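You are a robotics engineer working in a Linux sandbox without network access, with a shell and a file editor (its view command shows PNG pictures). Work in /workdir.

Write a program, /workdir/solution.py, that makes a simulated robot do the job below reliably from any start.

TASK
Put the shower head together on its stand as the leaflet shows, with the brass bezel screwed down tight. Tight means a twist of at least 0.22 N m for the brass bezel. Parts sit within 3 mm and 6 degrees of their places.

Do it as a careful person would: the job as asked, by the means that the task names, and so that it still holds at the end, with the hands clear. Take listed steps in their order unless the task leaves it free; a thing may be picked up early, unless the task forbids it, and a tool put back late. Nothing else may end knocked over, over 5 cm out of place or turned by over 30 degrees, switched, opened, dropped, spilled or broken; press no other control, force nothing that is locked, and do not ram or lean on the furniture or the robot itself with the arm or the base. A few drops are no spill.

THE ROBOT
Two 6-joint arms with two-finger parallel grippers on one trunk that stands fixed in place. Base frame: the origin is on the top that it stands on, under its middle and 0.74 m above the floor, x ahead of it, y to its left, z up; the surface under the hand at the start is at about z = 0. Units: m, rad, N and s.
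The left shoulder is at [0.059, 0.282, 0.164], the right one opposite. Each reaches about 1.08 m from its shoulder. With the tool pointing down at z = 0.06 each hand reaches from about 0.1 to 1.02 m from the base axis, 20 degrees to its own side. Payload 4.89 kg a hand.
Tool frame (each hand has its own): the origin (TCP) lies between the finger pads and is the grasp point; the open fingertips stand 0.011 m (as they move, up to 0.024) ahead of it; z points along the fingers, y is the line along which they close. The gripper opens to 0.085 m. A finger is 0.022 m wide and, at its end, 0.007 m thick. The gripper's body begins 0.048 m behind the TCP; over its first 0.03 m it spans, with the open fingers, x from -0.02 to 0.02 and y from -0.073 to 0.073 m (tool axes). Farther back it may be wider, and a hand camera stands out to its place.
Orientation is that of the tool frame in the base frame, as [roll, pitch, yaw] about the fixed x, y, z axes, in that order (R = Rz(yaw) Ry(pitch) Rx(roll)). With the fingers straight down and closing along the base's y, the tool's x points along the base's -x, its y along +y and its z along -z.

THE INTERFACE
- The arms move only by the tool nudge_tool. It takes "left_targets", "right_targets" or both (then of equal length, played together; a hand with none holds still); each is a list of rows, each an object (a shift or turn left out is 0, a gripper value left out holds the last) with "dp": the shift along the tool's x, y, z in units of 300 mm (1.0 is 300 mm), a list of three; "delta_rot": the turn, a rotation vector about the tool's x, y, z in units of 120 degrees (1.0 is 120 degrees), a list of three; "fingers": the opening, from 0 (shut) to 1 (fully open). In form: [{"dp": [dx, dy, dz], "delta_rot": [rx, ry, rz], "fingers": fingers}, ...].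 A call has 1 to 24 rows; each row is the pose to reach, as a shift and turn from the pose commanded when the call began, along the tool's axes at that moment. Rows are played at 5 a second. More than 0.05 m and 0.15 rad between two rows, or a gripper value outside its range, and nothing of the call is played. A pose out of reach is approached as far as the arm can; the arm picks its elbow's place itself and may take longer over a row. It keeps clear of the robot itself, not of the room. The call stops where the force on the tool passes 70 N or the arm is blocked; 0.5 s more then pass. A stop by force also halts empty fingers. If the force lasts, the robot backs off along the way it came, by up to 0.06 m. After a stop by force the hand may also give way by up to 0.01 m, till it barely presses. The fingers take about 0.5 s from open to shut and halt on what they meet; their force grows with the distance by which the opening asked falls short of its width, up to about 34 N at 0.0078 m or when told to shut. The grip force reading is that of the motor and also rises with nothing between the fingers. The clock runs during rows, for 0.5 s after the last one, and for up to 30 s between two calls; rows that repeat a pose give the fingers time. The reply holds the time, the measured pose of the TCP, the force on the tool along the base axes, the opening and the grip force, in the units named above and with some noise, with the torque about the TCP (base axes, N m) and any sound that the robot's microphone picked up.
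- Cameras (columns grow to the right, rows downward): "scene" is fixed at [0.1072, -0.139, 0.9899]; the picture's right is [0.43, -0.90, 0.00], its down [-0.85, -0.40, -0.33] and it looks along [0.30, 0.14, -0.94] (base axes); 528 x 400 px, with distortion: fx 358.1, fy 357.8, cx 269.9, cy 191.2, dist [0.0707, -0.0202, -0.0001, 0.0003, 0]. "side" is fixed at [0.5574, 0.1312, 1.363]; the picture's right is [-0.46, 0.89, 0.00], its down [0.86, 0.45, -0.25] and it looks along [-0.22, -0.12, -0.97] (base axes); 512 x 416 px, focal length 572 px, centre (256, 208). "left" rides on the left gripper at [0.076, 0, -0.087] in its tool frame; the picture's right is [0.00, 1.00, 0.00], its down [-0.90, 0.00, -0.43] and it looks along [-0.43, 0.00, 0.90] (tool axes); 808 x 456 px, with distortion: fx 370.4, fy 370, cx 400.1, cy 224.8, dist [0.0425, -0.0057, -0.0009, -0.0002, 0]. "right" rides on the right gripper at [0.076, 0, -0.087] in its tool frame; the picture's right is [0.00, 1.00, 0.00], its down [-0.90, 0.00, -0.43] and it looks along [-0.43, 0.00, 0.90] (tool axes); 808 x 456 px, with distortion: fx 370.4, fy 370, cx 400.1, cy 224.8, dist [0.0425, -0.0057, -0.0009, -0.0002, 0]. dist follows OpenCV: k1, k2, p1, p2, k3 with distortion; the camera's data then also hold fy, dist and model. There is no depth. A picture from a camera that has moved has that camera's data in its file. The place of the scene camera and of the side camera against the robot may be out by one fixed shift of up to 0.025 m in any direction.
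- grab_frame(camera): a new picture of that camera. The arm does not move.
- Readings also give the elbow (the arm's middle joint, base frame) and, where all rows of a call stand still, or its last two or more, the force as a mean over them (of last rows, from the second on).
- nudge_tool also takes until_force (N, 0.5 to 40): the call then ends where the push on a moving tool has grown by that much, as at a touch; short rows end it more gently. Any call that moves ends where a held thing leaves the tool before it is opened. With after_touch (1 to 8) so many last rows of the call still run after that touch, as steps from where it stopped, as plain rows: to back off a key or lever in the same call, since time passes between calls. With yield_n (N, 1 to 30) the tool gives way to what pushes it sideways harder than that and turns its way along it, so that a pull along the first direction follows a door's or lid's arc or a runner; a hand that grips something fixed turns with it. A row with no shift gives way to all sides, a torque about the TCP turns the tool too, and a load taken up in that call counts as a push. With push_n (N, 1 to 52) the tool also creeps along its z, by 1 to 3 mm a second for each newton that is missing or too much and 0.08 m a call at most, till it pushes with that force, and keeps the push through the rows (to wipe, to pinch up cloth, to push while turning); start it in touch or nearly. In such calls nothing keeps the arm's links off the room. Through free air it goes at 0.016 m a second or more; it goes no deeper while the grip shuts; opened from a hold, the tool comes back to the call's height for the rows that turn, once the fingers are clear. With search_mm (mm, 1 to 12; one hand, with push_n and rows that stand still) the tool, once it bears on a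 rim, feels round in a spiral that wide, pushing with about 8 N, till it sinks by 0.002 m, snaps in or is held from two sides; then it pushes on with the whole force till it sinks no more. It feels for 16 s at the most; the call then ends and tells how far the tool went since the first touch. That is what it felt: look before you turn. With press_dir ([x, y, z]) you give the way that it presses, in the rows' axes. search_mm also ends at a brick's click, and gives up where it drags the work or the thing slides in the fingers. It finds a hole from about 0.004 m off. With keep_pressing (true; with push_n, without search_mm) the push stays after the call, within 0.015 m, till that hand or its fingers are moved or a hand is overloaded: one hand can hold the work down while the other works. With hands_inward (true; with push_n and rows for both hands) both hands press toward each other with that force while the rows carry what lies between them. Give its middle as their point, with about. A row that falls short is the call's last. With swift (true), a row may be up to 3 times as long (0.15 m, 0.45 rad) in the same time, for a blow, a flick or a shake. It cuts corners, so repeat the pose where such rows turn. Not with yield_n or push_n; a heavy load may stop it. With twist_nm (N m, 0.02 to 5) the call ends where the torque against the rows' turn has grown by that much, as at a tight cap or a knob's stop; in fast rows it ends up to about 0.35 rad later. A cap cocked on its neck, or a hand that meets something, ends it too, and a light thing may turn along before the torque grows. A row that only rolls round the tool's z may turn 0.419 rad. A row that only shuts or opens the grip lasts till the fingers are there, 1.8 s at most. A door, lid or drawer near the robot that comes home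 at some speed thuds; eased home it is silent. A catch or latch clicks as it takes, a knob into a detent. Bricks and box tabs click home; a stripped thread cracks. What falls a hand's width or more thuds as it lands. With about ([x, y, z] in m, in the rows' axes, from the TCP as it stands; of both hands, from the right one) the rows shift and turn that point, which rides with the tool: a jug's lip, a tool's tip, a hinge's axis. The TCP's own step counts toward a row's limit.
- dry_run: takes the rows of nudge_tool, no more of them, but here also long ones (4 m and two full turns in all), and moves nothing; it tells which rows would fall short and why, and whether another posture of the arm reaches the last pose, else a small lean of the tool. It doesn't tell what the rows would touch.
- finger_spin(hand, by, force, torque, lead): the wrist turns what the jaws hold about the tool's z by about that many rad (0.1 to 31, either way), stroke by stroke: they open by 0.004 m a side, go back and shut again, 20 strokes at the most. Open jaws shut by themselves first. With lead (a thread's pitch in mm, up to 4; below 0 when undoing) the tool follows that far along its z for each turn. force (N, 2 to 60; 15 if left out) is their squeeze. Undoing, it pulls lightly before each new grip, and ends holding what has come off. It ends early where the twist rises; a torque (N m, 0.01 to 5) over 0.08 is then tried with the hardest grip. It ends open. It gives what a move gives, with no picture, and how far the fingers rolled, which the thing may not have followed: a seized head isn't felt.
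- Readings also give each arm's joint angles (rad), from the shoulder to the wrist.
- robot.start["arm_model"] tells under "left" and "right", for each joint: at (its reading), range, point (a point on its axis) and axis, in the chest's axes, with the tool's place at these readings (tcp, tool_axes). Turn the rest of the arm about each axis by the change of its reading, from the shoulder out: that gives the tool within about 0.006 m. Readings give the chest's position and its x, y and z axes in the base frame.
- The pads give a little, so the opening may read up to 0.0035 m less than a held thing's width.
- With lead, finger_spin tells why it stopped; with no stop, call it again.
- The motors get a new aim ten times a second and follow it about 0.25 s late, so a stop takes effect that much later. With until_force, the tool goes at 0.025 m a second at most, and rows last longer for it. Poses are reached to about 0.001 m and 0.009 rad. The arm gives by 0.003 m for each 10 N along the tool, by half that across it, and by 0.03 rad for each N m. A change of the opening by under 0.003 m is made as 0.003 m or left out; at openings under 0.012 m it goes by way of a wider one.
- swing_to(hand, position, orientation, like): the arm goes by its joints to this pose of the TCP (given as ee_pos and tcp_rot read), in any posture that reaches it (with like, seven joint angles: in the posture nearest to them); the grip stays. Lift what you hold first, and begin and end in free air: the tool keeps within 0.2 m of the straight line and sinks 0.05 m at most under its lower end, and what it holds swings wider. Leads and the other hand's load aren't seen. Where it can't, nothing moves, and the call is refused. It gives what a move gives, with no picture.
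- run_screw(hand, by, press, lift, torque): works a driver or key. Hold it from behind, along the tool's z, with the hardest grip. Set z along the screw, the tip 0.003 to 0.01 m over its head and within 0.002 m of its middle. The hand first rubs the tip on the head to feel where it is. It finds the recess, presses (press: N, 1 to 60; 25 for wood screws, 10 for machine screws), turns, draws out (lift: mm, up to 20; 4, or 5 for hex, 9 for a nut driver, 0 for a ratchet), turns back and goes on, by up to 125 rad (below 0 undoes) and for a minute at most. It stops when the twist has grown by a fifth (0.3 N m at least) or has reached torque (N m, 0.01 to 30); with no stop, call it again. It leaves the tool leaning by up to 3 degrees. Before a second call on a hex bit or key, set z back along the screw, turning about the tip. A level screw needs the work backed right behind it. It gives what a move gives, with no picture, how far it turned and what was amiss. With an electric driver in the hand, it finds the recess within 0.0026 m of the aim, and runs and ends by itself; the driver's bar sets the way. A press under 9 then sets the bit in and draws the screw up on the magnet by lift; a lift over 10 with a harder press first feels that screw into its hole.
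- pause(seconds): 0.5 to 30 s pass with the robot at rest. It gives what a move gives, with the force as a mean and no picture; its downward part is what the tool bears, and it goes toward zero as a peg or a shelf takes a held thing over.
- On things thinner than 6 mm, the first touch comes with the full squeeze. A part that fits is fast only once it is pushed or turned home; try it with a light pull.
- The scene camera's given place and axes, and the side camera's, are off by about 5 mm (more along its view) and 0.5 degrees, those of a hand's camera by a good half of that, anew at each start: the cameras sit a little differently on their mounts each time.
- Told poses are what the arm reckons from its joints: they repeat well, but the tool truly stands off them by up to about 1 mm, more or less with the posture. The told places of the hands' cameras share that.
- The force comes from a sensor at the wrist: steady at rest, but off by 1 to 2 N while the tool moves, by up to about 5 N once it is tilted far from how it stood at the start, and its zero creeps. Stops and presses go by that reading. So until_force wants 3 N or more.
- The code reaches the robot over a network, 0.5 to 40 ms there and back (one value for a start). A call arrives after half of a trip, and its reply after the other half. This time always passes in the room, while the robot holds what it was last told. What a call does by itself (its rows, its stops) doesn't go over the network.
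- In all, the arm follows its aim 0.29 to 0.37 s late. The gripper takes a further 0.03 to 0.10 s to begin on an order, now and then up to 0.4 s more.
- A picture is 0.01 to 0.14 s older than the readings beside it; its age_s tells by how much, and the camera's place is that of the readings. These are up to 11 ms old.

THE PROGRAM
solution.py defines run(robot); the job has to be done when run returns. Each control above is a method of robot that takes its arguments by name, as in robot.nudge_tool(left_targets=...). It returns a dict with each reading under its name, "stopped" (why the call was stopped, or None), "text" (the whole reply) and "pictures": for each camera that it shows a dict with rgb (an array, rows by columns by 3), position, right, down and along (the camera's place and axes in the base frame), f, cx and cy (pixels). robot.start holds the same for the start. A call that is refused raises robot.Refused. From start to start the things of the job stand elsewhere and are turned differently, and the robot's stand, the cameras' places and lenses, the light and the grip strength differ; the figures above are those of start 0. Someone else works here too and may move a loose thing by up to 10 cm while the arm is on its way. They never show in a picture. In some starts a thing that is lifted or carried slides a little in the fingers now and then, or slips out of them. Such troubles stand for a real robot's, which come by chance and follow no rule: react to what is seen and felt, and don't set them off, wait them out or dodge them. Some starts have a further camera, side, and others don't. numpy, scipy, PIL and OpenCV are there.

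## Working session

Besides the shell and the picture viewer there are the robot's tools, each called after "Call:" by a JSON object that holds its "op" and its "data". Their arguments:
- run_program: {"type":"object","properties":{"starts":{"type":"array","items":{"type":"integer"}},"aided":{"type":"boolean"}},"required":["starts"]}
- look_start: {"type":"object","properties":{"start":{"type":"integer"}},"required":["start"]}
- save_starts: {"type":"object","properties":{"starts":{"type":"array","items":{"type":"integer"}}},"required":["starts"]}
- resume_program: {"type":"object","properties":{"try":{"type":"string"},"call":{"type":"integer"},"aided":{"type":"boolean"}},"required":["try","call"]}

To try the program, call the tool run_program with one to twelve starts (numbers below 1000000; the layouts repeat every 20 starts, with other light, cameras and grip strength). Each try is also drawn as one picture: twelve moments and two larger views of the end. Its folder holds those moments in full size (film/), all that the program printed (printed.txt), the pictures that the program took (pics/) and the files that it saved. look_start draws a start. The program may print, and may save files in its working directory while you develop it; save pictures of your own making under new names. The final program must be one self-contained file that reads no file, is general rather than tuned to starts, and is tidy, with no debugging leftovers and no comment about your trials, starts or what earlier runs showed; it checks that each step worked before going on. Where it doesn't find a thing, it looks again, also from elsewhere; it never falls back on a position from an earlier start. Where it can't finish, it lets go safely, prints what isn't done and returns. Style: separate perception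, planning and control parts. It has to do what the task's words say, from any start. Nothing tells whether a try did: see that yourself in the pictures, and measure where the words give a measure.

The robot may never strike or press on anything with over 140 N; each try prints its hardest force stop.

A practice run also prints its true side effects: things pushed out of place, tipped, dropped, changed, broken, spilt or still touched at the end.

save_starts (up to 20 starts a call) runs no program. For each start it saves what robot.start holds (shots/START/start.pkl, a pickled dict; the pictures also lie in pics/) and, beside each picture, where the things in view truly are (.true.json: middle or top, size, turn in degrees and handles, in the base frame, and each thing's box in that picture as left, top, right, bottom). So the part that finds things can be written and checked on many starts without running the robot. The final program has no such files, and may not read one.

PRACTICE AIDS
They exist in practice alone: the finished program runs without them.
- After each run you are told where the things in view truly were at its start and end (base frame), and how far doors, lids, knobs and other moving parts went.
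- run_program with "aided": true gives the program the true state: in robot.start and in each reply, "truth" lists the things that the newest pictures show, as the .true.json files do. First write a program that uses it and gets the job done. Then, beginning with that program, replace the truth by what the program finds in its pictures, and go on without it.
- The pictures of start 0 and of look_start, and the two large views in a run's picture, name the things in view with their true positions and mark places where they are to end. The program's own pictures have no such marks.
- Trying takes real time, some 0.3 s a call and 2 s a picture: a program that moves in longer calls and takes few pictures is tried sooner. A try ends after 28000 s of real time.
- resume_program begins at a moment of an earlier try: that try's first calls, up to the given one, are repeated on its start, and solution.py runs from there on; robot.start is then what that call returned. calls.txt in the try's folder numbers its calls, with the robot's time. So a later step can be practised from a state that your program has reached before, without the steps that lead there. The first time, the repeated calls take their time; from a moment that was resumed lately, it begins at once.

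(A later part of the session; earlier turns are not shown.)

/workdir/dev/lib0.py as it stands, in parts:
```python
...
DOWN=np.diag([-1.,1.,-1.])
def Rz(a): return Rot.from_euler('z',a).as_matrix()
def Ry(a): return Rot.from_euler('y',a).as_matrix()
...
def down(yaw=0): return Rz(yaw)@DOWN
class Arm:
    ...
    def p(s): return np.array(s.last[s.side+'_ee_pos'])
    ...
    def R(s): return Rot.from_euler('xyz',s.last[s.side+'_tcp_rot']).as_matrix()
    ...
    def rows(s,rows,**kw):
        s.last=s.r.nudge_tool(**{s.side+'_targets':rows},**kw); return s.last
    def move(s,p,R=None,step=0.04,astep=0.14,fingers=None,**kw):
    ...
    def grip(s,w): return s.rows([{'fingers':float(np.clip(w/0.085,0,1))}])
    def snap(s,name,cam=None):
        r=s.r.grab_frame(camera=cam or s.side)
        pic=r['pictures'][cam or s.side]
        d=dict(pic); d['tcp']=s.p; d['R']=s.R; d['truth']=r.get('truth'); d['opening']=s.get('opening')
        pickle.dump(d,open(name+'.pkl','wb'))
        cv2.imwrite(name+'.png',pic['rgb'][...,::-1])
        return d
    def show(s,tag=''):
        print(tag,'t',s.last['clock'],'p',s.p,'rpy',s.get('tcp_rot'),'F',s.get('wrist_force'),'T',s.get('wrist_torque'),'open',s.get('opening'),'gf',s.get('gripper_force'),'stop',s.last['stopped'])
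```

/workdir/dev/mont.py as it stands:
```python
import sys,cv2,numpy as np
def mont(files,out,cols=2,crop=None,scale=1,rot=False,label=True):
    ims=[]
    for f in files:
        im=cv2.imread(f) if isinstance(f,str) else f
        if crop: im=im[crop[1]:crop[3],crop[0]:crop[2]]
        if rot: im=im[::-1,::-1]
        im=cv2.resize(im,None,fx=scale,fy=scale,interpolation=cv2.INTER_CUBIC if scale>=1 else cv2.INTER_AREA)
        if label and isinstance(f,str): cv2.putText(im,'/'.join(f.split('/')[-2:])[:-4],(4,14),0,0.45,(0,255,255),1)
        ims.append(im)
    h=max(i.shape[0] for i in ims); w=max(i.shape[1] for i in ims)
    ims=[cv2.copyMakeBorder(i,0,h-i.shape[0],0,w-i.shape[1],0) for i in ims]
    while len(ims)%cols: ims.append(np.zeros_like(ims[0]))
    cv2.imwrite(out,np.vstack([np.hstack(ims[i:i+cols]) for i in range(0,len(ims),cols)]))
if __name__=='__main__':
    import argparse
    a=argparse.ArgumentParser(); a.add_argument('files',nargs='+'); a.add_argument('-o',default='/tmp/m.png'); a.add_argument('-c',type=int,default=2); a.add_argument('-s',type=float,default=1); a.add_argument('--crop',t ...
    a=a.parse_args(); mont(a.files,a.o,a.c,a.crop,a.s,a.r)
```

View /tmp/m0.png

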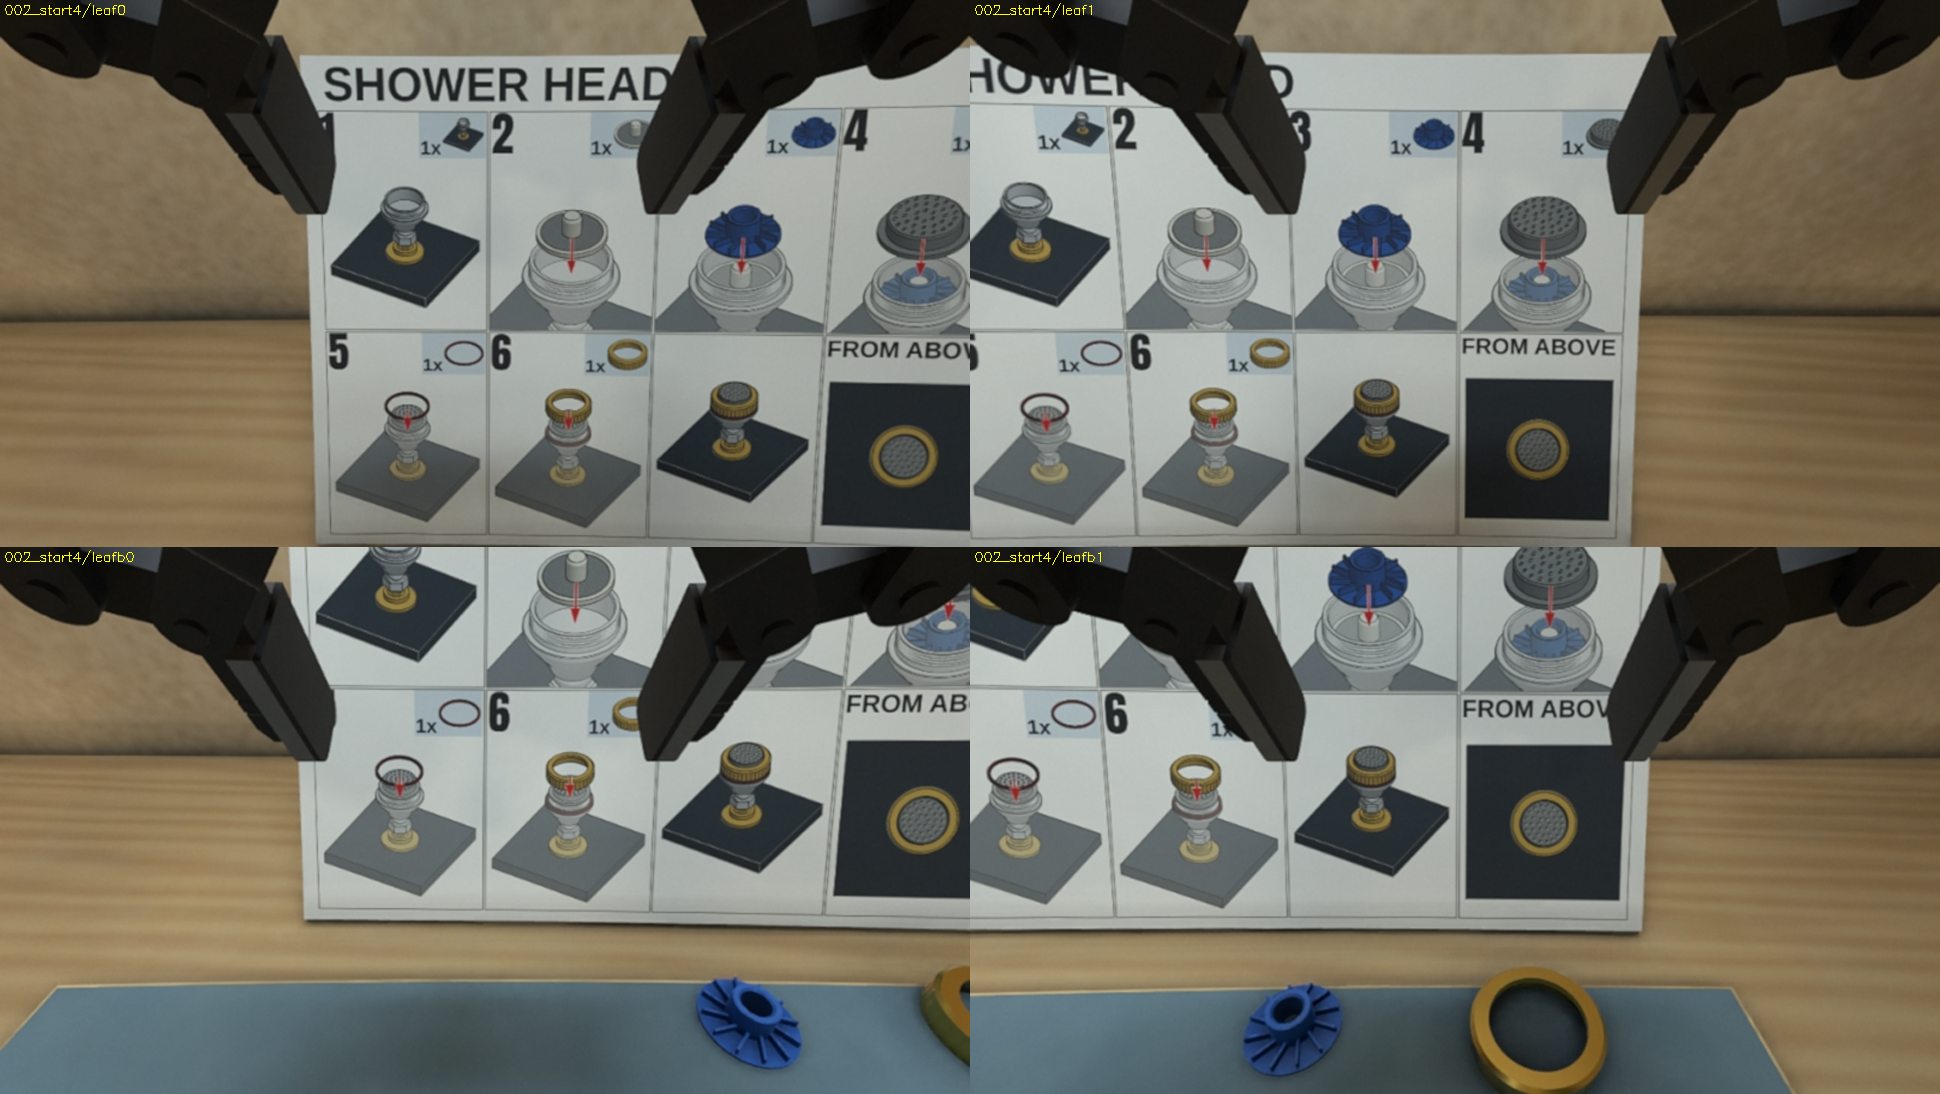

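View /tmp/m1.png

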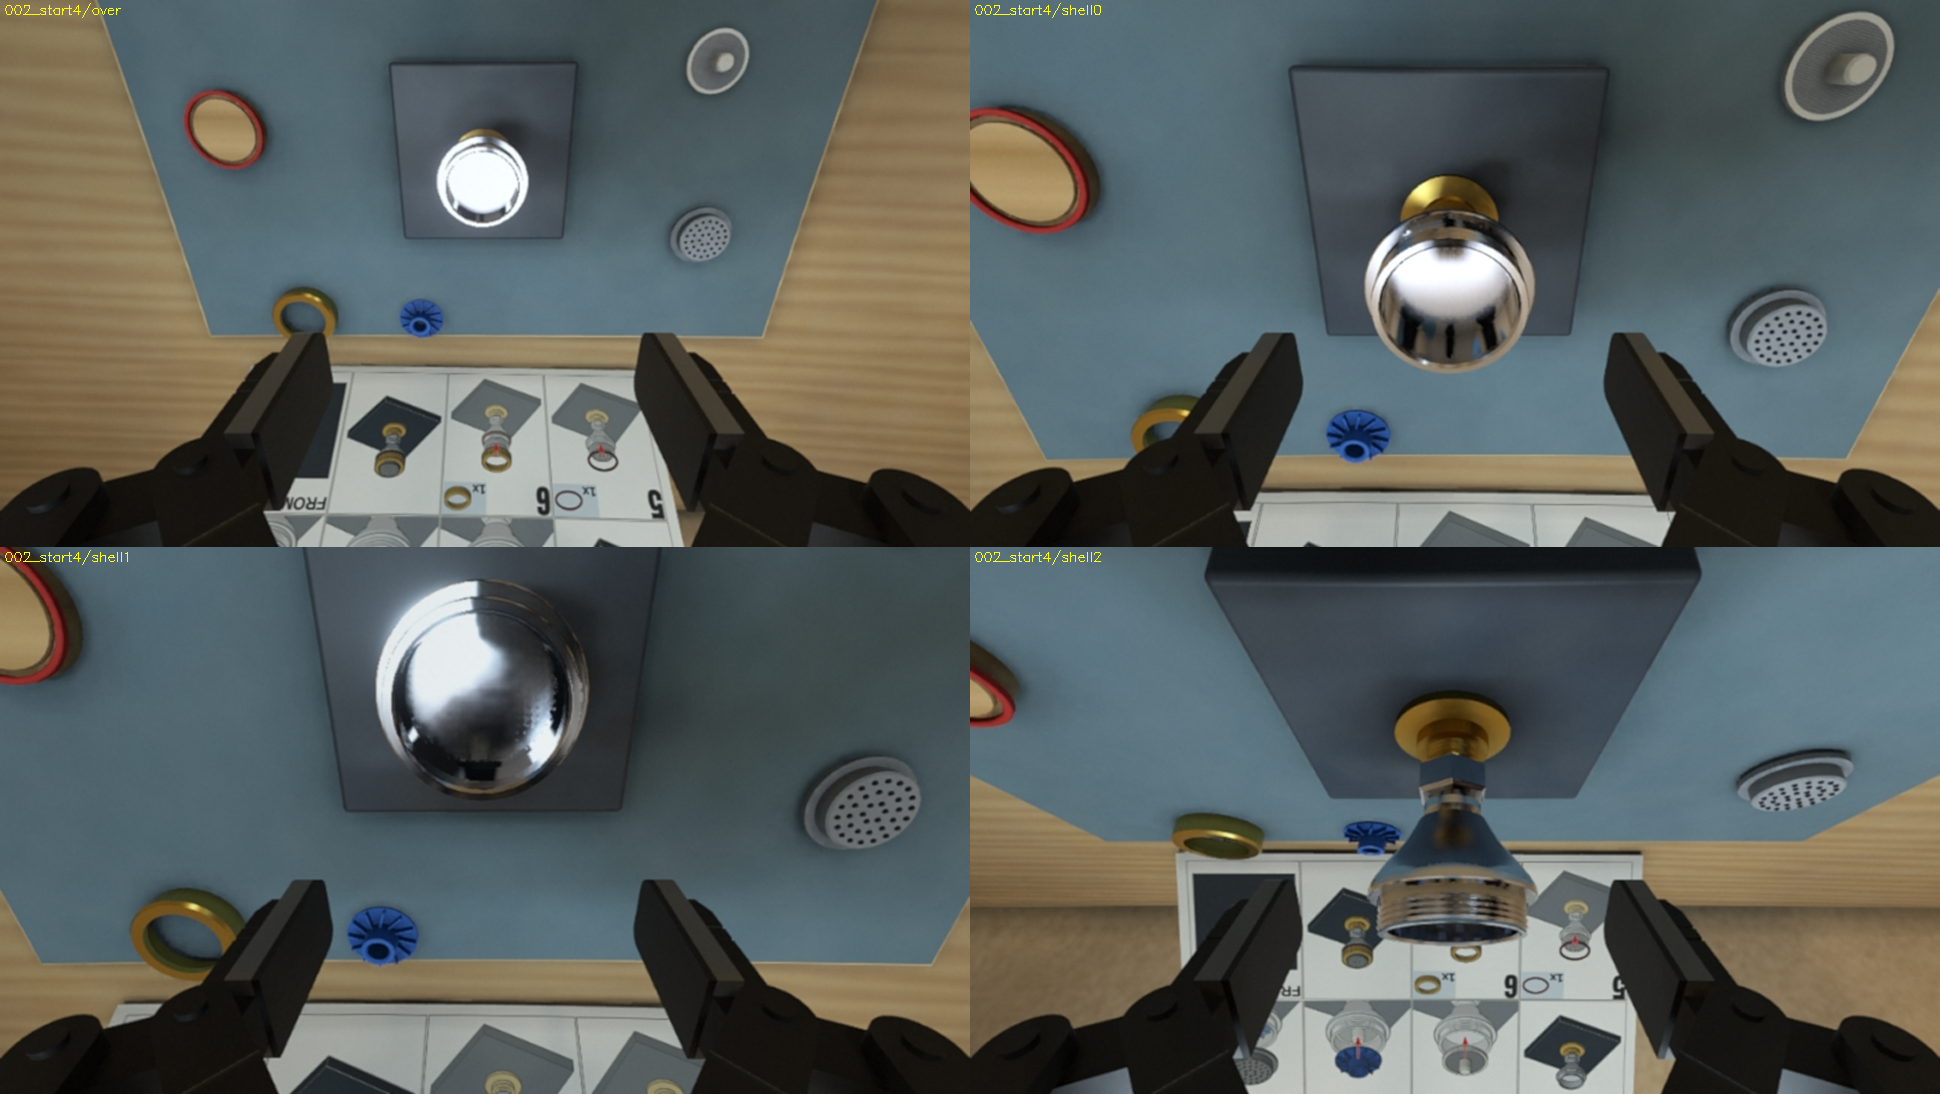

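View /tmp/m2.png

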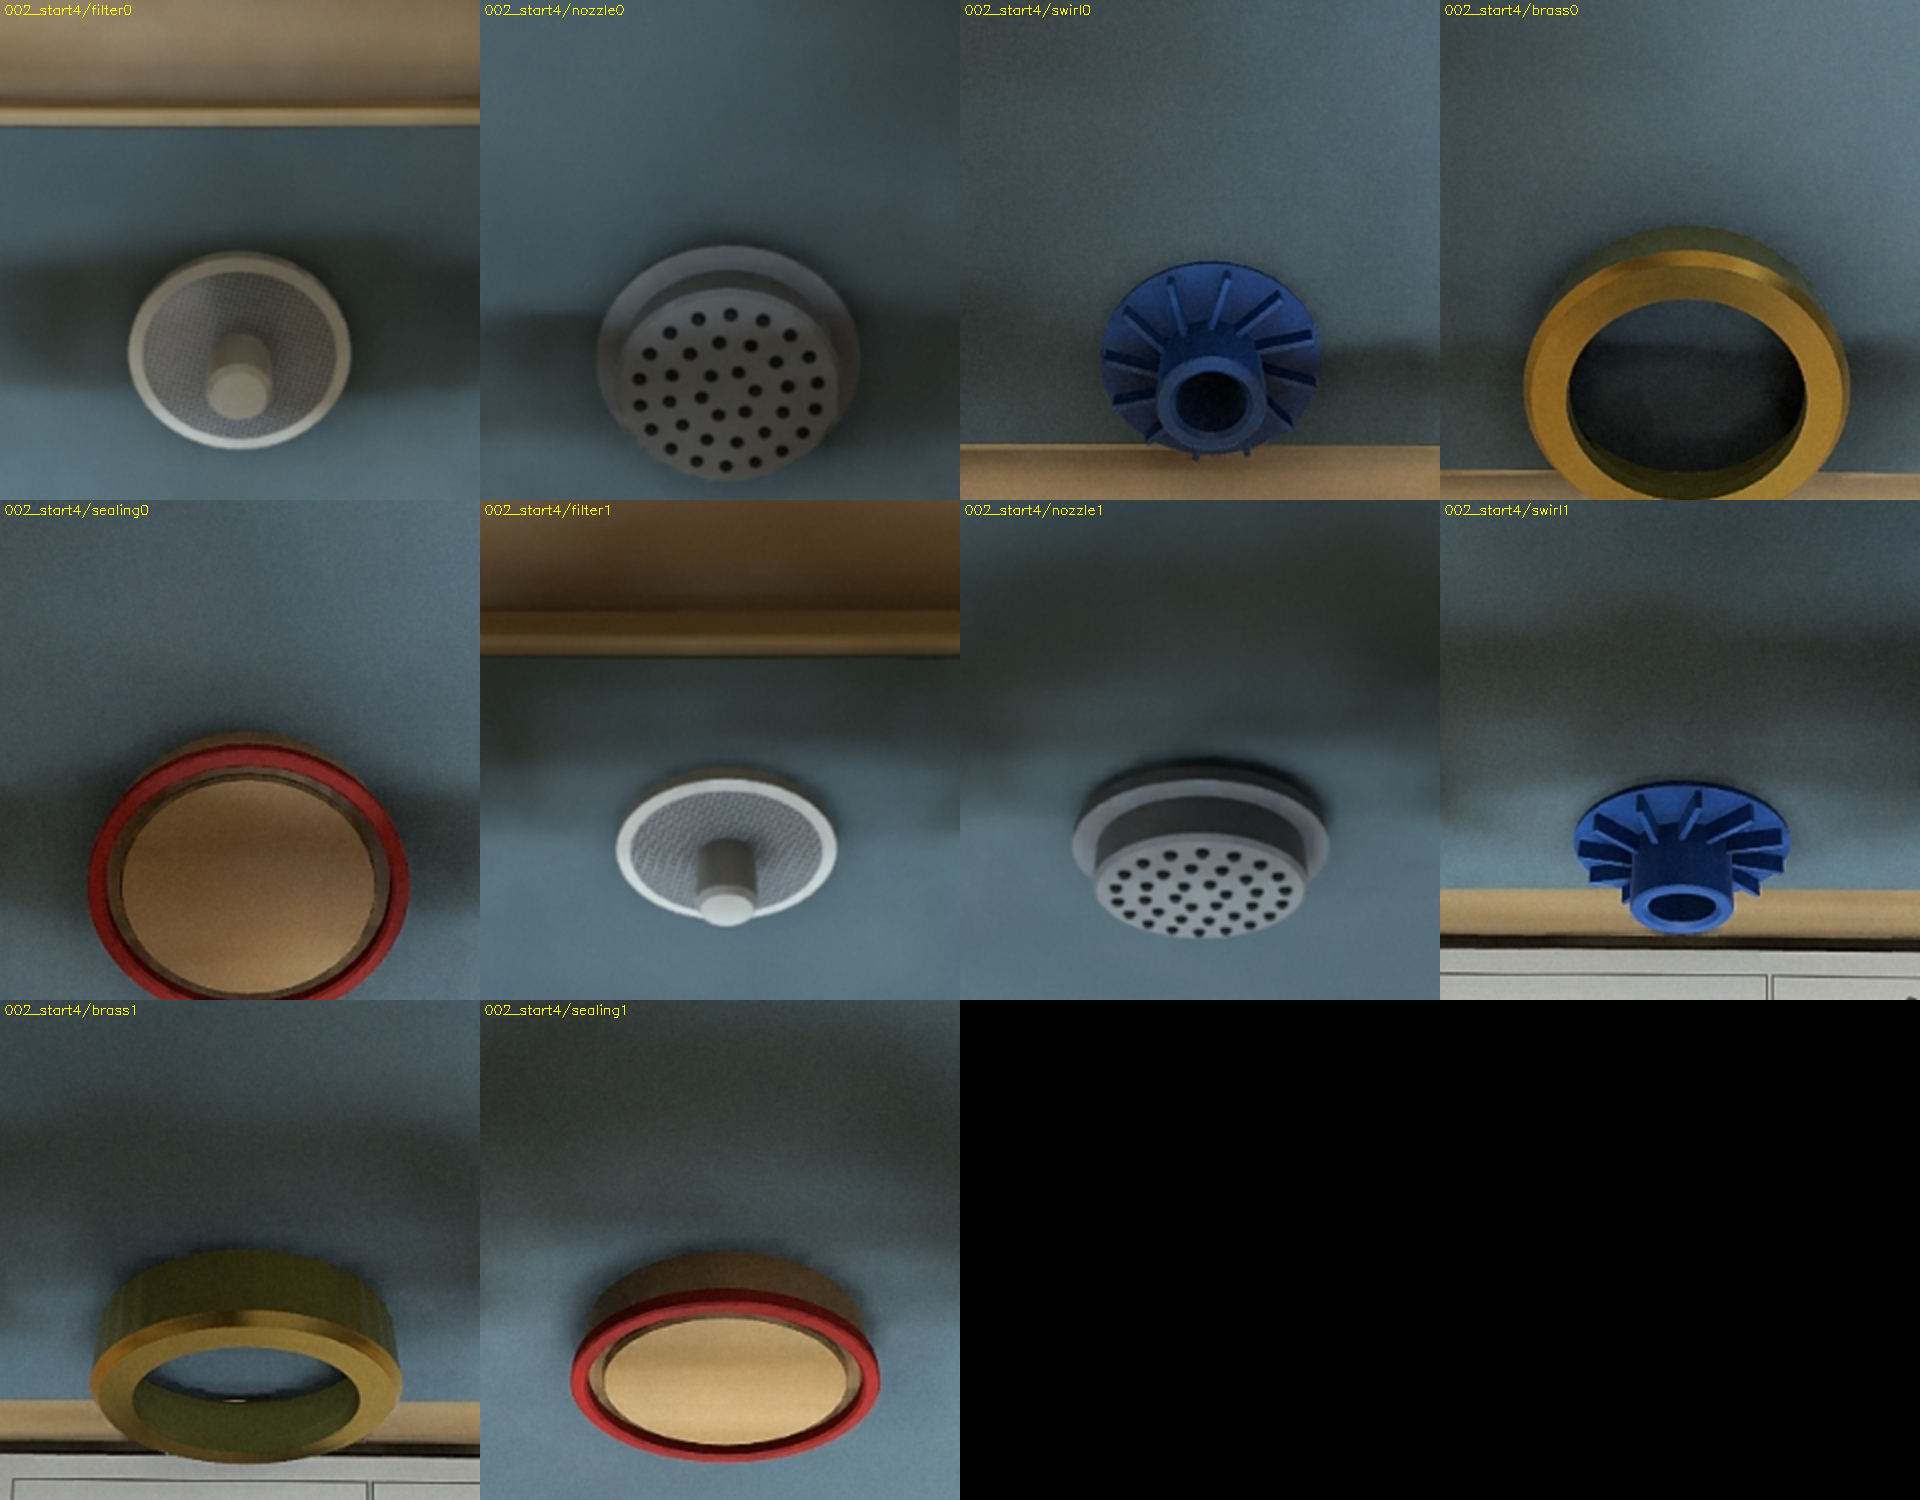

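View /workdir/runs/002_start4/film.png

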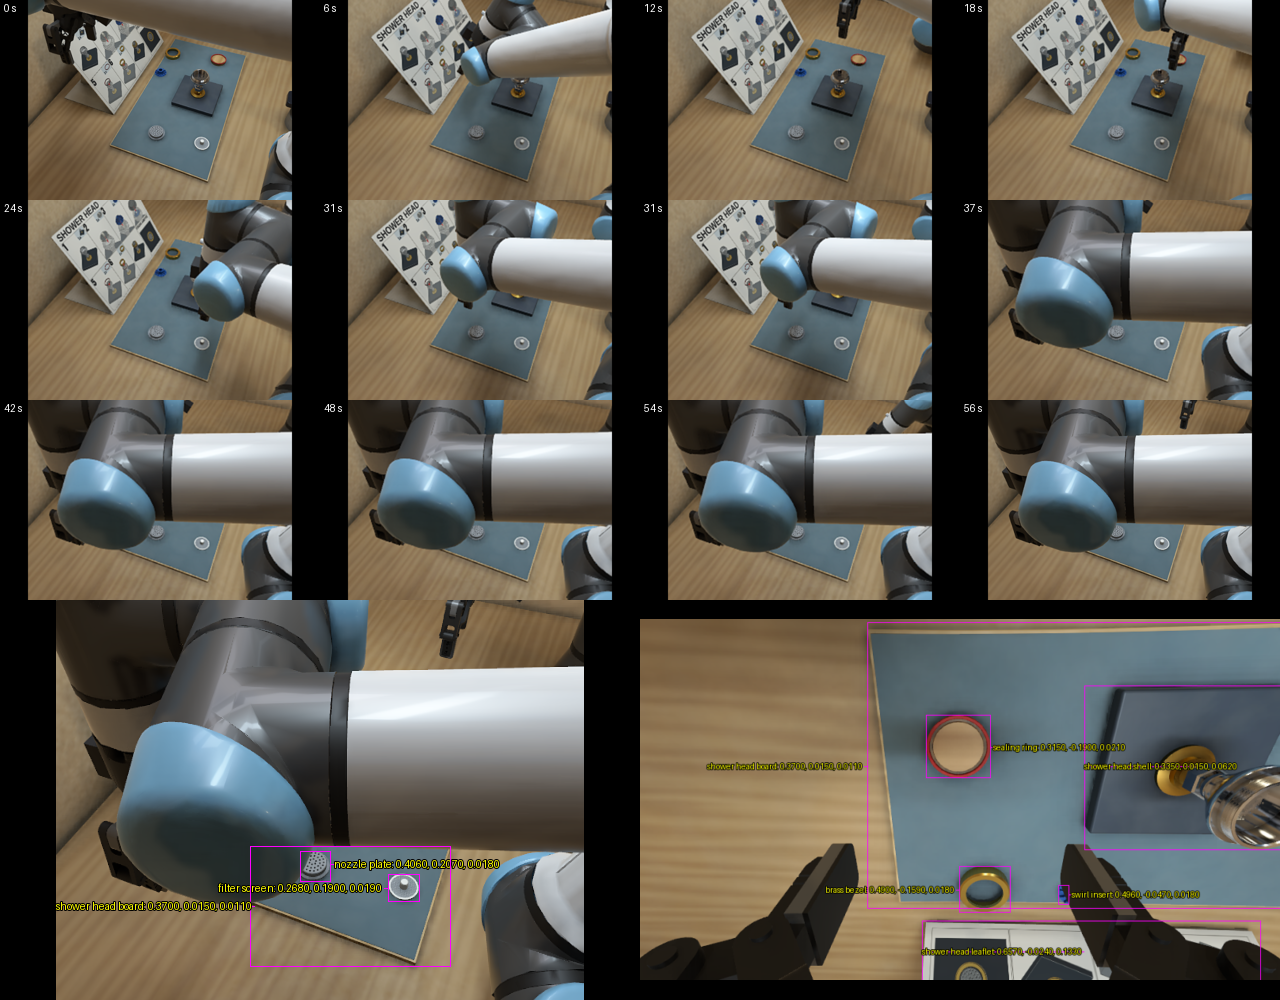

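```bash
cd /workdir; D=runs/002_start4; python3 - <<'E'
import sys; sys.path.insert(0,'dev')
from mont import mont
import cv2,numpy as np
D='runs/002_start4/'
a=cv2.imread(D+'leaf0.png')[::-1,::-1]; b=cv2.imread(D+'leafb0.png')[::-1,::-1]; c=cv2.imread(D+'leaf1.png')[::-1,::-1]; s=cv2.imread(D+'shell2.png')[::-1,::-1]
mont([a[150:280,410:540],a[150:280,555:685],c[150:280,410:540],b[150:280,270:400],b[150:280,410:540],b[150:280,555:685]],'/tmp/m0.png',3,scale=4)
cv2.imwrite('/tmp/m1.png',cv2.resize(s[100:350,300:510],None,fx=4,fy=4,interpolation=cv2.INTER_CUBIC))
E
```

```text
(no output)
```

View /tmp/m0.png

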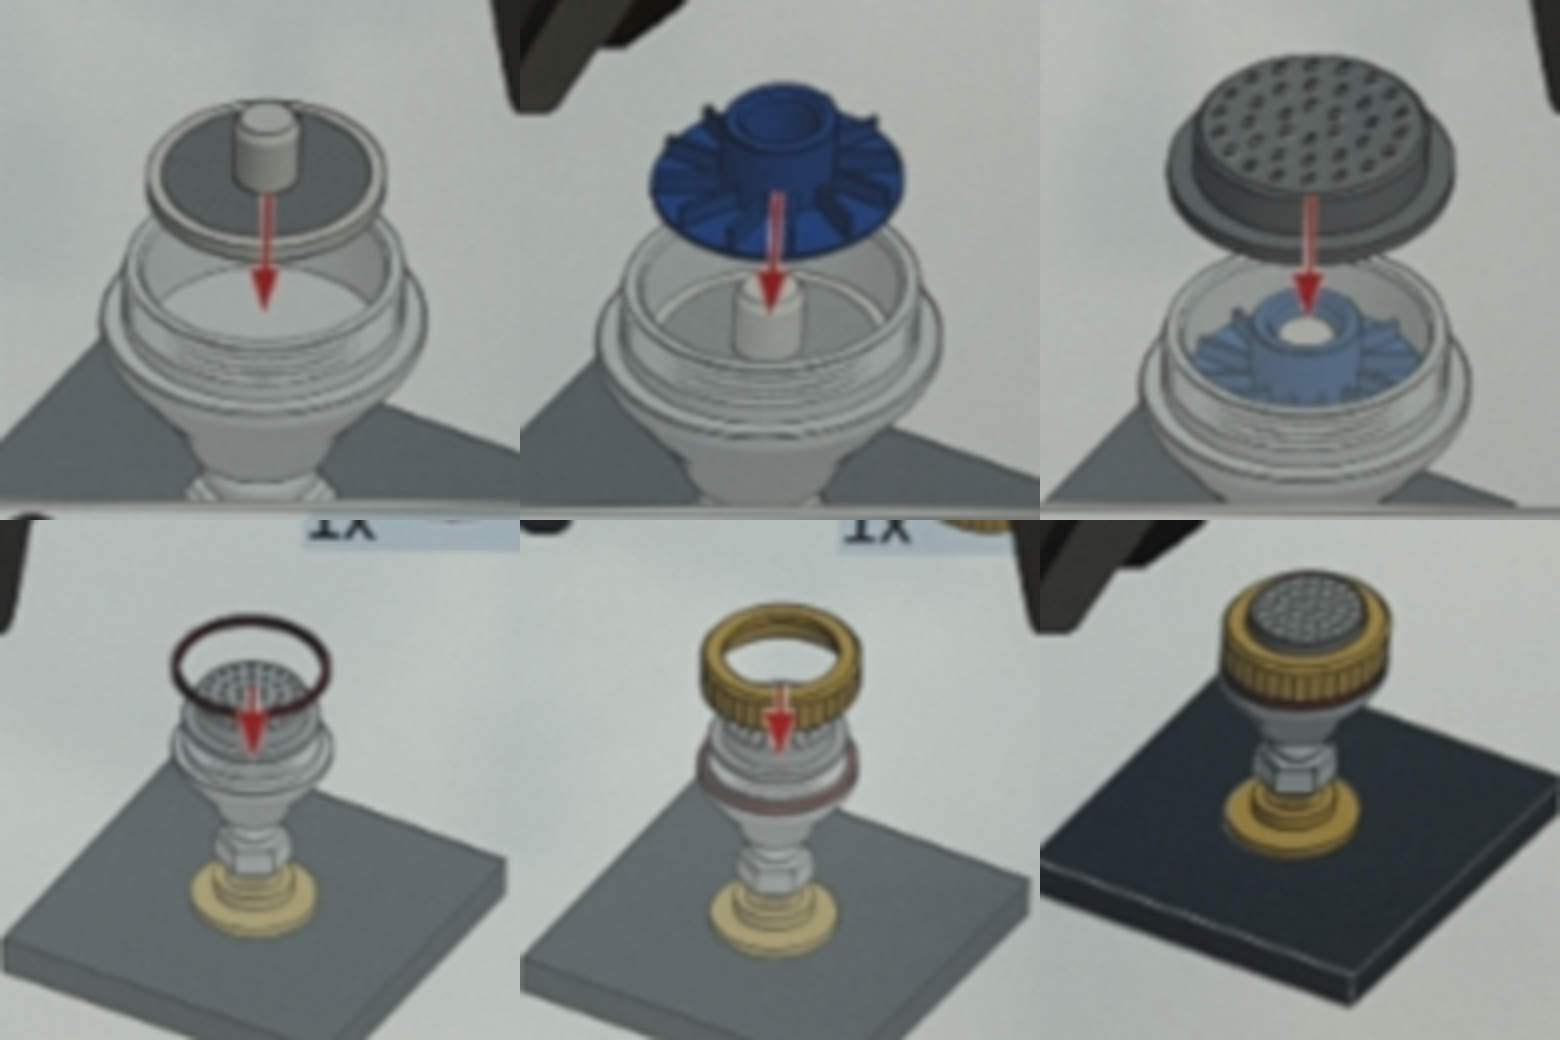

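View /tmp/m1.png

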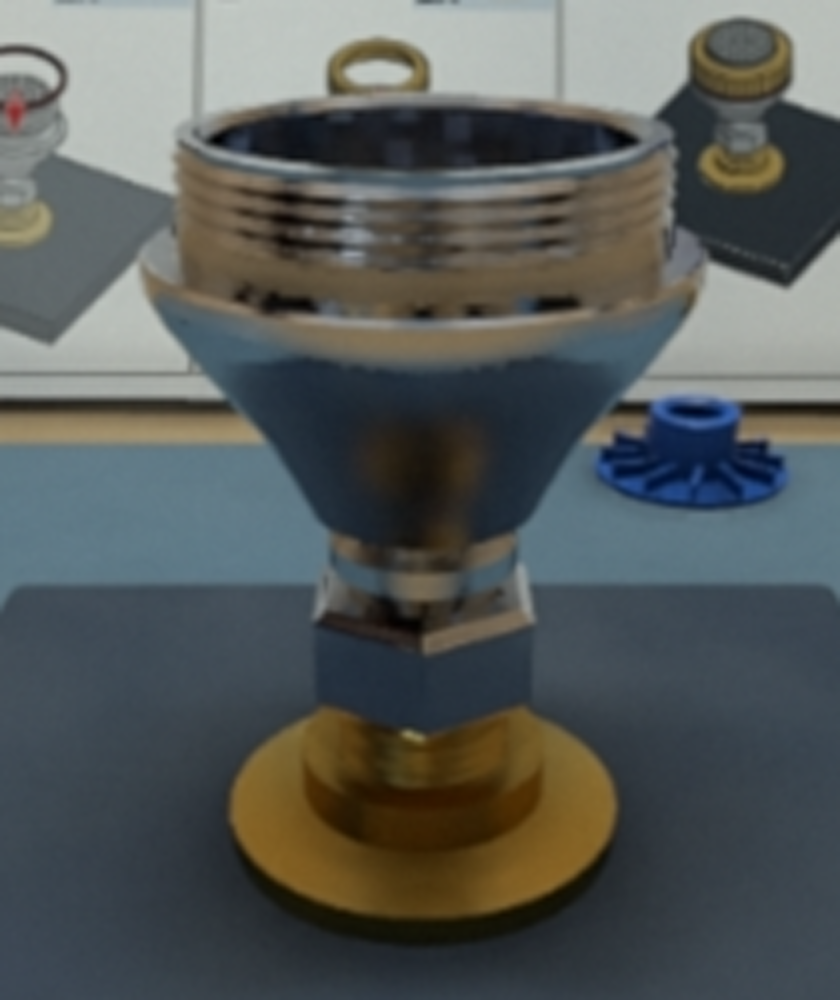

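```bash
cd /workdir; cat > dev/e2.py <<'E'
def run(robot):
    T={t['name']:t for t in robot.start['truth']}
    L=Arm(robot,'left'); R=Arm(robot,'right')
    sh=np.array(T['shower head shell']['centre'])
    L.move([0.45,0.45,0.40],down()); R.move([R.p[0],R.p[1],0.4]); R.move([0.4,-0.2,0.35],down())
    A=R
    def views(name,c,z,yaws,tilt=0.45):
        A.move([c[0],c[1],0.22],down(yaws[0]))
        for i,y in enumerate(yaws):
            A.move([c[0],c[1],z],down(y)); A.rows([{},{}]); A.snap(f'{name}_a{i}'); A.show(name)
        for i,y in enumerate(yaws[::-1][:2]):
            off=Rz(y)@np.array([-0.02,0,0])
            A.move(np.array([c[0],c[1],z])+off,Rz(y)@Ry(-tilt)@DOWN); A.rows([{},{}]); A.snap(f'{name}_b{i}'); A.show(name)
        A.move([c[0],c[1],0.22],down(yaws[0]))
    views('shell',sh,0.15,[-2.0,-1.0,0,1.0,2.0],0.6)
    for k,yaws in [('filter screen',[-1.5,0,1.5]),('nozzle plate',[-1.5,0,1.5]),('swirl insert',[-1.3,0,1.3]),('brass bezel',[-1.3,0,1.3]),('sealing ring',[-1.5,0,1.5])]:
        views(k.split()[0],T[k]['centre'],0.05,yaws)
    A.move([0.3,-0.5,0.22],down(0)); A.move([0.3,-0.5,0.08],down(0))
    for w in [0.085,0.06,0.04,0.02,0.012,0.0]:
        A.grip(w); A.rows([{},{}]); A.snap(f'open{int(w*1000)}'); A.show('open')
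        A.move([0.3,-0.5,0.04],down(0))
        A.move([0.3,-0.5,0.0],down(0),step=0.002,until_force=4); A.show('touch'); A.rows([{},{},{}]); A.show('rest')
        A.move([0.3,-0.5,0.08],down(0))
    print(A.last['text'])
E
cat dev/lib0.py dev/e2.py > solution.py
```

```text
(no output)
```

Call:
{"op": "run_program", "data": {"starts": [4], "aided": true}}

```text
start 4: the program ran to its end; ended at 186 s after 155 calls; force stops 0; side effects: none; picture: runs/003_start4/film.png
truly, at the start (base frame, m): filter screen middle [0.268, 0.19, 0.019], turned 76.0 degrees; swirl insert middle [0.496, -0.047, 0.018], turned 43.0 degrees; nozzle plate middle [0.406, 0.207, 0.018], turned -21.0 degrees; sealing ring middle [0.315, -0.19, 0.021], turned -90.0 degrees; brass bezel middle [0.49, -0.159, 0.018], turned 122.0 degrees; shower head leaflet middle [0.657, -0.024, 0.133], turned -91.0 degrees; shower head shell middle [0.335, 0.015, 0.062], turned -90.0 degrees; shower head board middle [0.37, 0.015, 0.011], turned -90.0 degrees
truly, at the end (base frame, m): filter screen middle [0.268, 0.19, 0.019], turned 76.0 degrees; swirl insert middle [0.496, -0.047, 0.018], turned 43.0 degrees; nozzle plate middle [0.406, 0.207, 0.018], turned -21.0 degrees; sealing ring middle [0.315, -0.19, 0.021], turned -90.0 degrees; brass bezel middle [0.439, -0.108, 0.018], turned 127.0 degrees
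01] open 0.04 gf 0.1 stop None
open t 164.1 p [ 0.2998 -0.4997  0.0797] rpy [-3.141  0.004  3.14 ] F [ 0.  -0.5 -0.6] T [0.07 0.   0.  ] open 0.02 gf 0.1 stop None
touch t 167.6 p [ 0.3003 -0.5007  0.0242] rpy [-3.141  0.004  3.14 ] F [0.5 0.  0.8] T [-0.02  0.04  0.01] open 0.02 gf 0.2 stop stopped in row 11 (right hand): the force on the tool changed by as much as was asked; the commanded pose now lies on the row's line, as far along as the tool got
rest t 168.8 p [ 0.3003 -0.5007  0.0242] rpy [-3.141  0.004  3.14 ] F [ 0.  -0.2  0.7] T [ 0.01 -0.01  0.01] open 0.02 gf 0.1 stop None
open t 171.9 p [ 0.2999 -0.4994  0.0798] rpy [-3.141  0.004  3.138] F [-0.3 -0.6 -0.1] T [ 0.08 -0.05  0.  ] open 0.0121 gf 0.1 stop None
touch t 175.4 p [ 0.3    -0.5008  0.0244] rpy [-3.138 -0.003  3.138] F [-0.1 -0.2  0.4] T [ 0.02 -0.01  0.01] open 0.0121 gf 0.0 stop stopped in row 10 (right hand): the force on the tool changed by as much as was asked; the commanded pose now lies on the row's line, as far along as the tool got
rest t 176.7 p [ 0.3    -0.5009  0.0245] rpy [-3.138 -0.003  3.138] F [0.  0.1 0.4] T [-0.02  0.01  0.01] open 0.0121 gf 0.0 stop None
open t 179.8 p [ 0.2995 -0.5001  0.08  ] rpy [-3.141  0.003 -3.136] F [-0.6 -1.2 -0.2] T [ 0.18 -0.08  0.  ] open 0.0 gf 27.3 stop None
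touch t 183.6 p [ 0.3006 -0.5003  0.024 ] rpy [3.138 0.    3.138] F [0.2 0.3 0.5] T [-0.02  0.03  0.01] open 0.0 gf 27.2 stop stopped in row 11 (right hand): the force on the tool changed by as much as was asked; the commanded pose now lies on the row's line, as far along as the tool got
rest t 184.8 p [ 0.3006 -0.5003  0.024 ] rpy [3.138 0.    3.138] F [ 0.1 -0.2  0.3] T [0.03 0.01 0.01] open 0.0 gf 27.1 stop None
clock: 185.9
left_ee_pos: [0.45, 0.45, 0.4001]
left_tcp_rot: [3.141, 0.0, -3.142]
left_wrist_force: [0.3, 0.1, -0.3]
left_wrist_torque: [0.02, 0.05, -0.01]
left_opening: 0.0851
left_gripper_force: 0.0
left_joint angles: [-0.426, -0.283, 0.0, 1.674, 1.393, 1.571, -0.428]
left_elbow: [-0.0452, 0.3649, 0.572]
right_ee_pos: [0.3004, -0.5, 0.0797]
right_tcp_rot: [3.14, 0.002, 3.139]
right_wrist_force: [-0.1, -0.6, -0.6]
right_wrist_torque: [0.09, -0.02, -0.01]
right_opening: 0.0
right_gripper_force: 27.2
right_joint angles: [-0.881, -0.539, 0.0, 2.667, 2.126, 1.567, -0.878]
right_elbow: [-0.073, -0.2472, 0.5291]
right joints allow a turn about the tool's z of: [3.84, -2.094]
chest position: [0.0001, 0.0001, 0.164]
chest axes: [[1.0, 0.0, 0.0], [0.0, 1.0, 0.0], [0.0, 0.0, 1.0]]
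```

```bash
cd /workdir; D=runs/003_start4; cut -c1-150 $D/printed.txt | head -62 | awk '{print $1,$2,$3,$4,$5,$6,$7,$8,$9,$10,$11,$12,$13,$14,$15,$16,$17,$18}' | grep -v '^open'; python3 dev/mont.py $D/shell_a{0,2,4}.png $D/shell_b0.png $D/brass_a{0,1,2}.png $D/swirl_a2.png $D/open{85,60,40,12}.png -c 4 -s 0.6 -o /tmp/m0.png
```

```text
shell t 10.3 p [0.3352 0.0148 0.1506] rpy [-3.138 -0.007 1.142] F [-0.8 -0.5 0.4] T [ 0.08
shell t 13.6 p [0.3354 0.015 0.1499] rpy [-3.142 -0.002 2.145] F [-0.6 -0.5 -0.2] T [ 0.07
shell t 16.9 p [0.3347 0.0149 0.1495] rpy [-3.136 0.004 3.138] F [-0.3 -0.2 -0.1] T [ 0.03
shell t 20.3 p [0.3347 0.0149 0.15 ] rpy [ 3.14 0.003 -2.136] F [-0.7 -0.5 -0.3] T
shell t 23.6 p [0.3349 0.015 0.15 ] rpy [ 3.138 0.003 -1.143] F [-0.7 0.2 0.2] T
shell t 26.3 p [ 0.3436 -0.0029 0.1505] rpy [ 3.138 0.595 -1.143] F [-1. 1.1 1.8] T
shell t 29.9 p [ 0.3238 -0.0014 0.1501] rpy [-3.138 0.609 -2.14 ] F [-1. 0.1 0. ]
filter t 39.4 p [0.2683 0.1893 0.0497] rpy [ 3.142 -0.002 1.644] F [-1. -0.3 -0.6] T [
filter t 43.4 p [0.2681 0.19 0.0499] rpy [3.142 0.003 3.135] F [-0.3 0.3 0.4] T [-0.05 -0.05
filter t 47.3 p [0.2683 0.1903 0.0505] rpy [ 3.141 -0.002 -1.64 ] F [ 0.1 -0.7 -0.1]
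filter t 49.8 p [0.2671 0.1698 0.0497] rpy [ 3.138 0.45 -1.641] F [-0.8 1. 1.2] T [-0.15
filter t 53.8 p [0.2488 0.1885 0.0497] rpy [ 3.14 0.452 -3.028] F [-0.8 -1.3 -1.5] T [
nozzle t 57.8 p [0.2526 0.1883 0.078 ] rpy [3.091 0.388 2.974] F [-1.9 -0.6 -1.7] T [
nozzle t 60.3 p [0.4058 0.2069 0.0505] rpy [3.135 0.003 3.136] F [-1.2 -0.4 -0.6] T [ 0.06
nozzle t 64.2 p [0.4057 0.2069 0.0503] rpy [ 3.14 0.002 -1.642] F [-0.8 -0.8 -0.1] T [
nozzle t 66.8 p [0.4047 0.1869 0.0495] rpy [ 3.136 0.445 -1.644] F [-1.1 0.4 0.5] T [-0.03
nozzle t 70.7 p [0.3859 0.2073 0.0503] rpy [-3.138 0.454 -3.136] F [-0.6 -1.6 -1.2] T [ 0.25
swirl t 78.6 p [ 0.4962 -0.0469 0.0502] rpy [3.14 0.003 1.84 ] F [-0.1 -0.5 -0.5] T
swirl t 82.4 p [ 0.496 -0.0468 0.0499] rpy [ 3.14 0.003 -3.142] F [-0.3 0. 0.1] T
swirl t 86.1 p [ 0.4963 -0.0475 0.0496] rpy [ 3.138 0.003 -1.842] F [-0.9 -0.7 -0.5] T
swirl t 88.7 p [ 0.4905 -0.066 0.05 ] rpy [ 3.14 0.444 -1.841] F [-1.5 0. 0.7]
swirl t 92.4 p [ 0.4757 -0.047 0.0506] rpy [3.136 0.45 3.142] F [-1.5 -1.4 -0.7] T [
brass t 99.0 p [ 0.489 -0.1592 0.0503] rpy [-3.14 0.003 1.84 ] F [-0.4 -1.1 -0.2] T
brass t 102.7 p [ 0.4908 -0.1586 0.0499] rpy [ 3.14 -0.002 -3.14 ] F [ 0.3 -0.6
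brass t 106.5 p [ 0.4894 -0.159 0.0499] rpy [-3.14 0.004 -1.84 ] F [-0.7 -0.4 -0.4] T
brass t 109.2 p [ 0.4849 -0.1782 0.0501] rpy [-3.138 0.443 -1.838] F [-0.6 1. 0.5] T [-0.11
brass t 112.9 p [ 0.4695 -0.1591 0.0498] rpy [3.136 0.447 3.138] F [-1. -1.9 -1. ] T
sealing t 120.2 p [ 0.3146 -0.1901 0.0496] rpy [-3.138 0.002 1.646] F [ 0.2 -0.3 0. ]
sealing t 124.2 p [ 0.315 -0.1902 0.0502] rpy [-3.138 0.002 3.137] F [-0.1 -0.5 0.1] T [0.07
sealing t 128.1 p [ 0.315 -0.1901 0.0499] rpy [-3.14 0.002 -1.644] F [-0.4 -0.8 -0.3] T [
sealing t 130.6 p [ 0.3138 -0.21 0.0498] rpy [ 3.138 0.452 -1.642] F [-0.8 0.5 1.4] T
sealing t 132.8 p [ 0.3118 -0.2078 0.0501] rpy [ 3.138 0.452 -1.789] F [-0.6 0.4 0.7] T
touch t 143.6 p [ 0.3005 -0.5006 0.0238] rpy [-3.138 0.007 3.14 ] F [ 0.1 -0.8 -0.1]
rest t 144.8 p [ 0.3005 -0.5006 0.0238] rpy [-3.138 0.007 3.14 ] F [-0.3 -0.7 -0.1] T
touch t 151.6 p [ 0.3001 -0.5003 0.0221] rpy [3.14 0.001 3.14 ] F [-0.7 -0.8 -0.1] T
rest t 152.9 p [ 0.3001 -0.5003 0.0222] rpy [3.14 0.001 3.14 ] F [-0.8 -0.8 -0.1] T
touch t 159.7 p [ 0.2999 -0.5003 0.0227] rpy [-3.14 -0.005 3.14 ] F [ 0. -0.1 -0.1]
rest t 160.9 p [ 0.2999 -0.5003 0.0227] rpy [-3.14 -0.005 3.14 ] F [ 0.1 -0.4 -0.1]
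touch t 167.6 p [ 0.3003 -0.5007 0.0242] rpy [-3.141 0.004 3.14 ] F [0.5 0. 0.8] T
rest t 168.8 p [ 0.3003 -0.5007 0.0242] rpy [-3.141 0.004 3.14 ] F [ 0. -0.2 0.7]
touch t 175.4 p [ 0.3 -0.5008 0.0244] rpy [-3.138 -0.003 3.138] F [-0.1 -0.2 0.4] T [
rest t 176.7 p [ 0.3 -0.5009 0.0245] rpy [-3.138 -0.003 3.138] F [0. 0.1 0.4] T [-0.02
touch t 183.6 p [ 0.3006 -0.5003 0.024 ] rpy [3.138 0. 3.138] F [0.2 0.3 0.5] T
rest t 184.8 p [ 0.3006 -0.5003 0.024 ] rpy [3.138 0. 3.138] F [ 0.1 -0.2 0.3]
clock: 185.9                
left_ee_pos: [0.45, 0.45, 0.4001]              
left_tcp_rot: [3.141, 0.0, -3.142]              
left_wrist_force: [0.3, 0.1, -0.3]              
left_wrist_torque: [0.02, 0.05, -0.01]              
left_opening: 0.0851                
left_gripper_force: 0.0                
left_joint angles: [-0.426, -0.283, 0.0, 1.674, 1.393, 1.571, -0.428]         
left_elbow: [-0.0452, 0.3649, 0.572]              
right_ee_pos: [0.3004, -0.5, 0.0797]              
right_tcp_rot: [3.14, 0.002, 3.139]              
right_wrist_force: [-0.1, -0.6, -0.6]              
```

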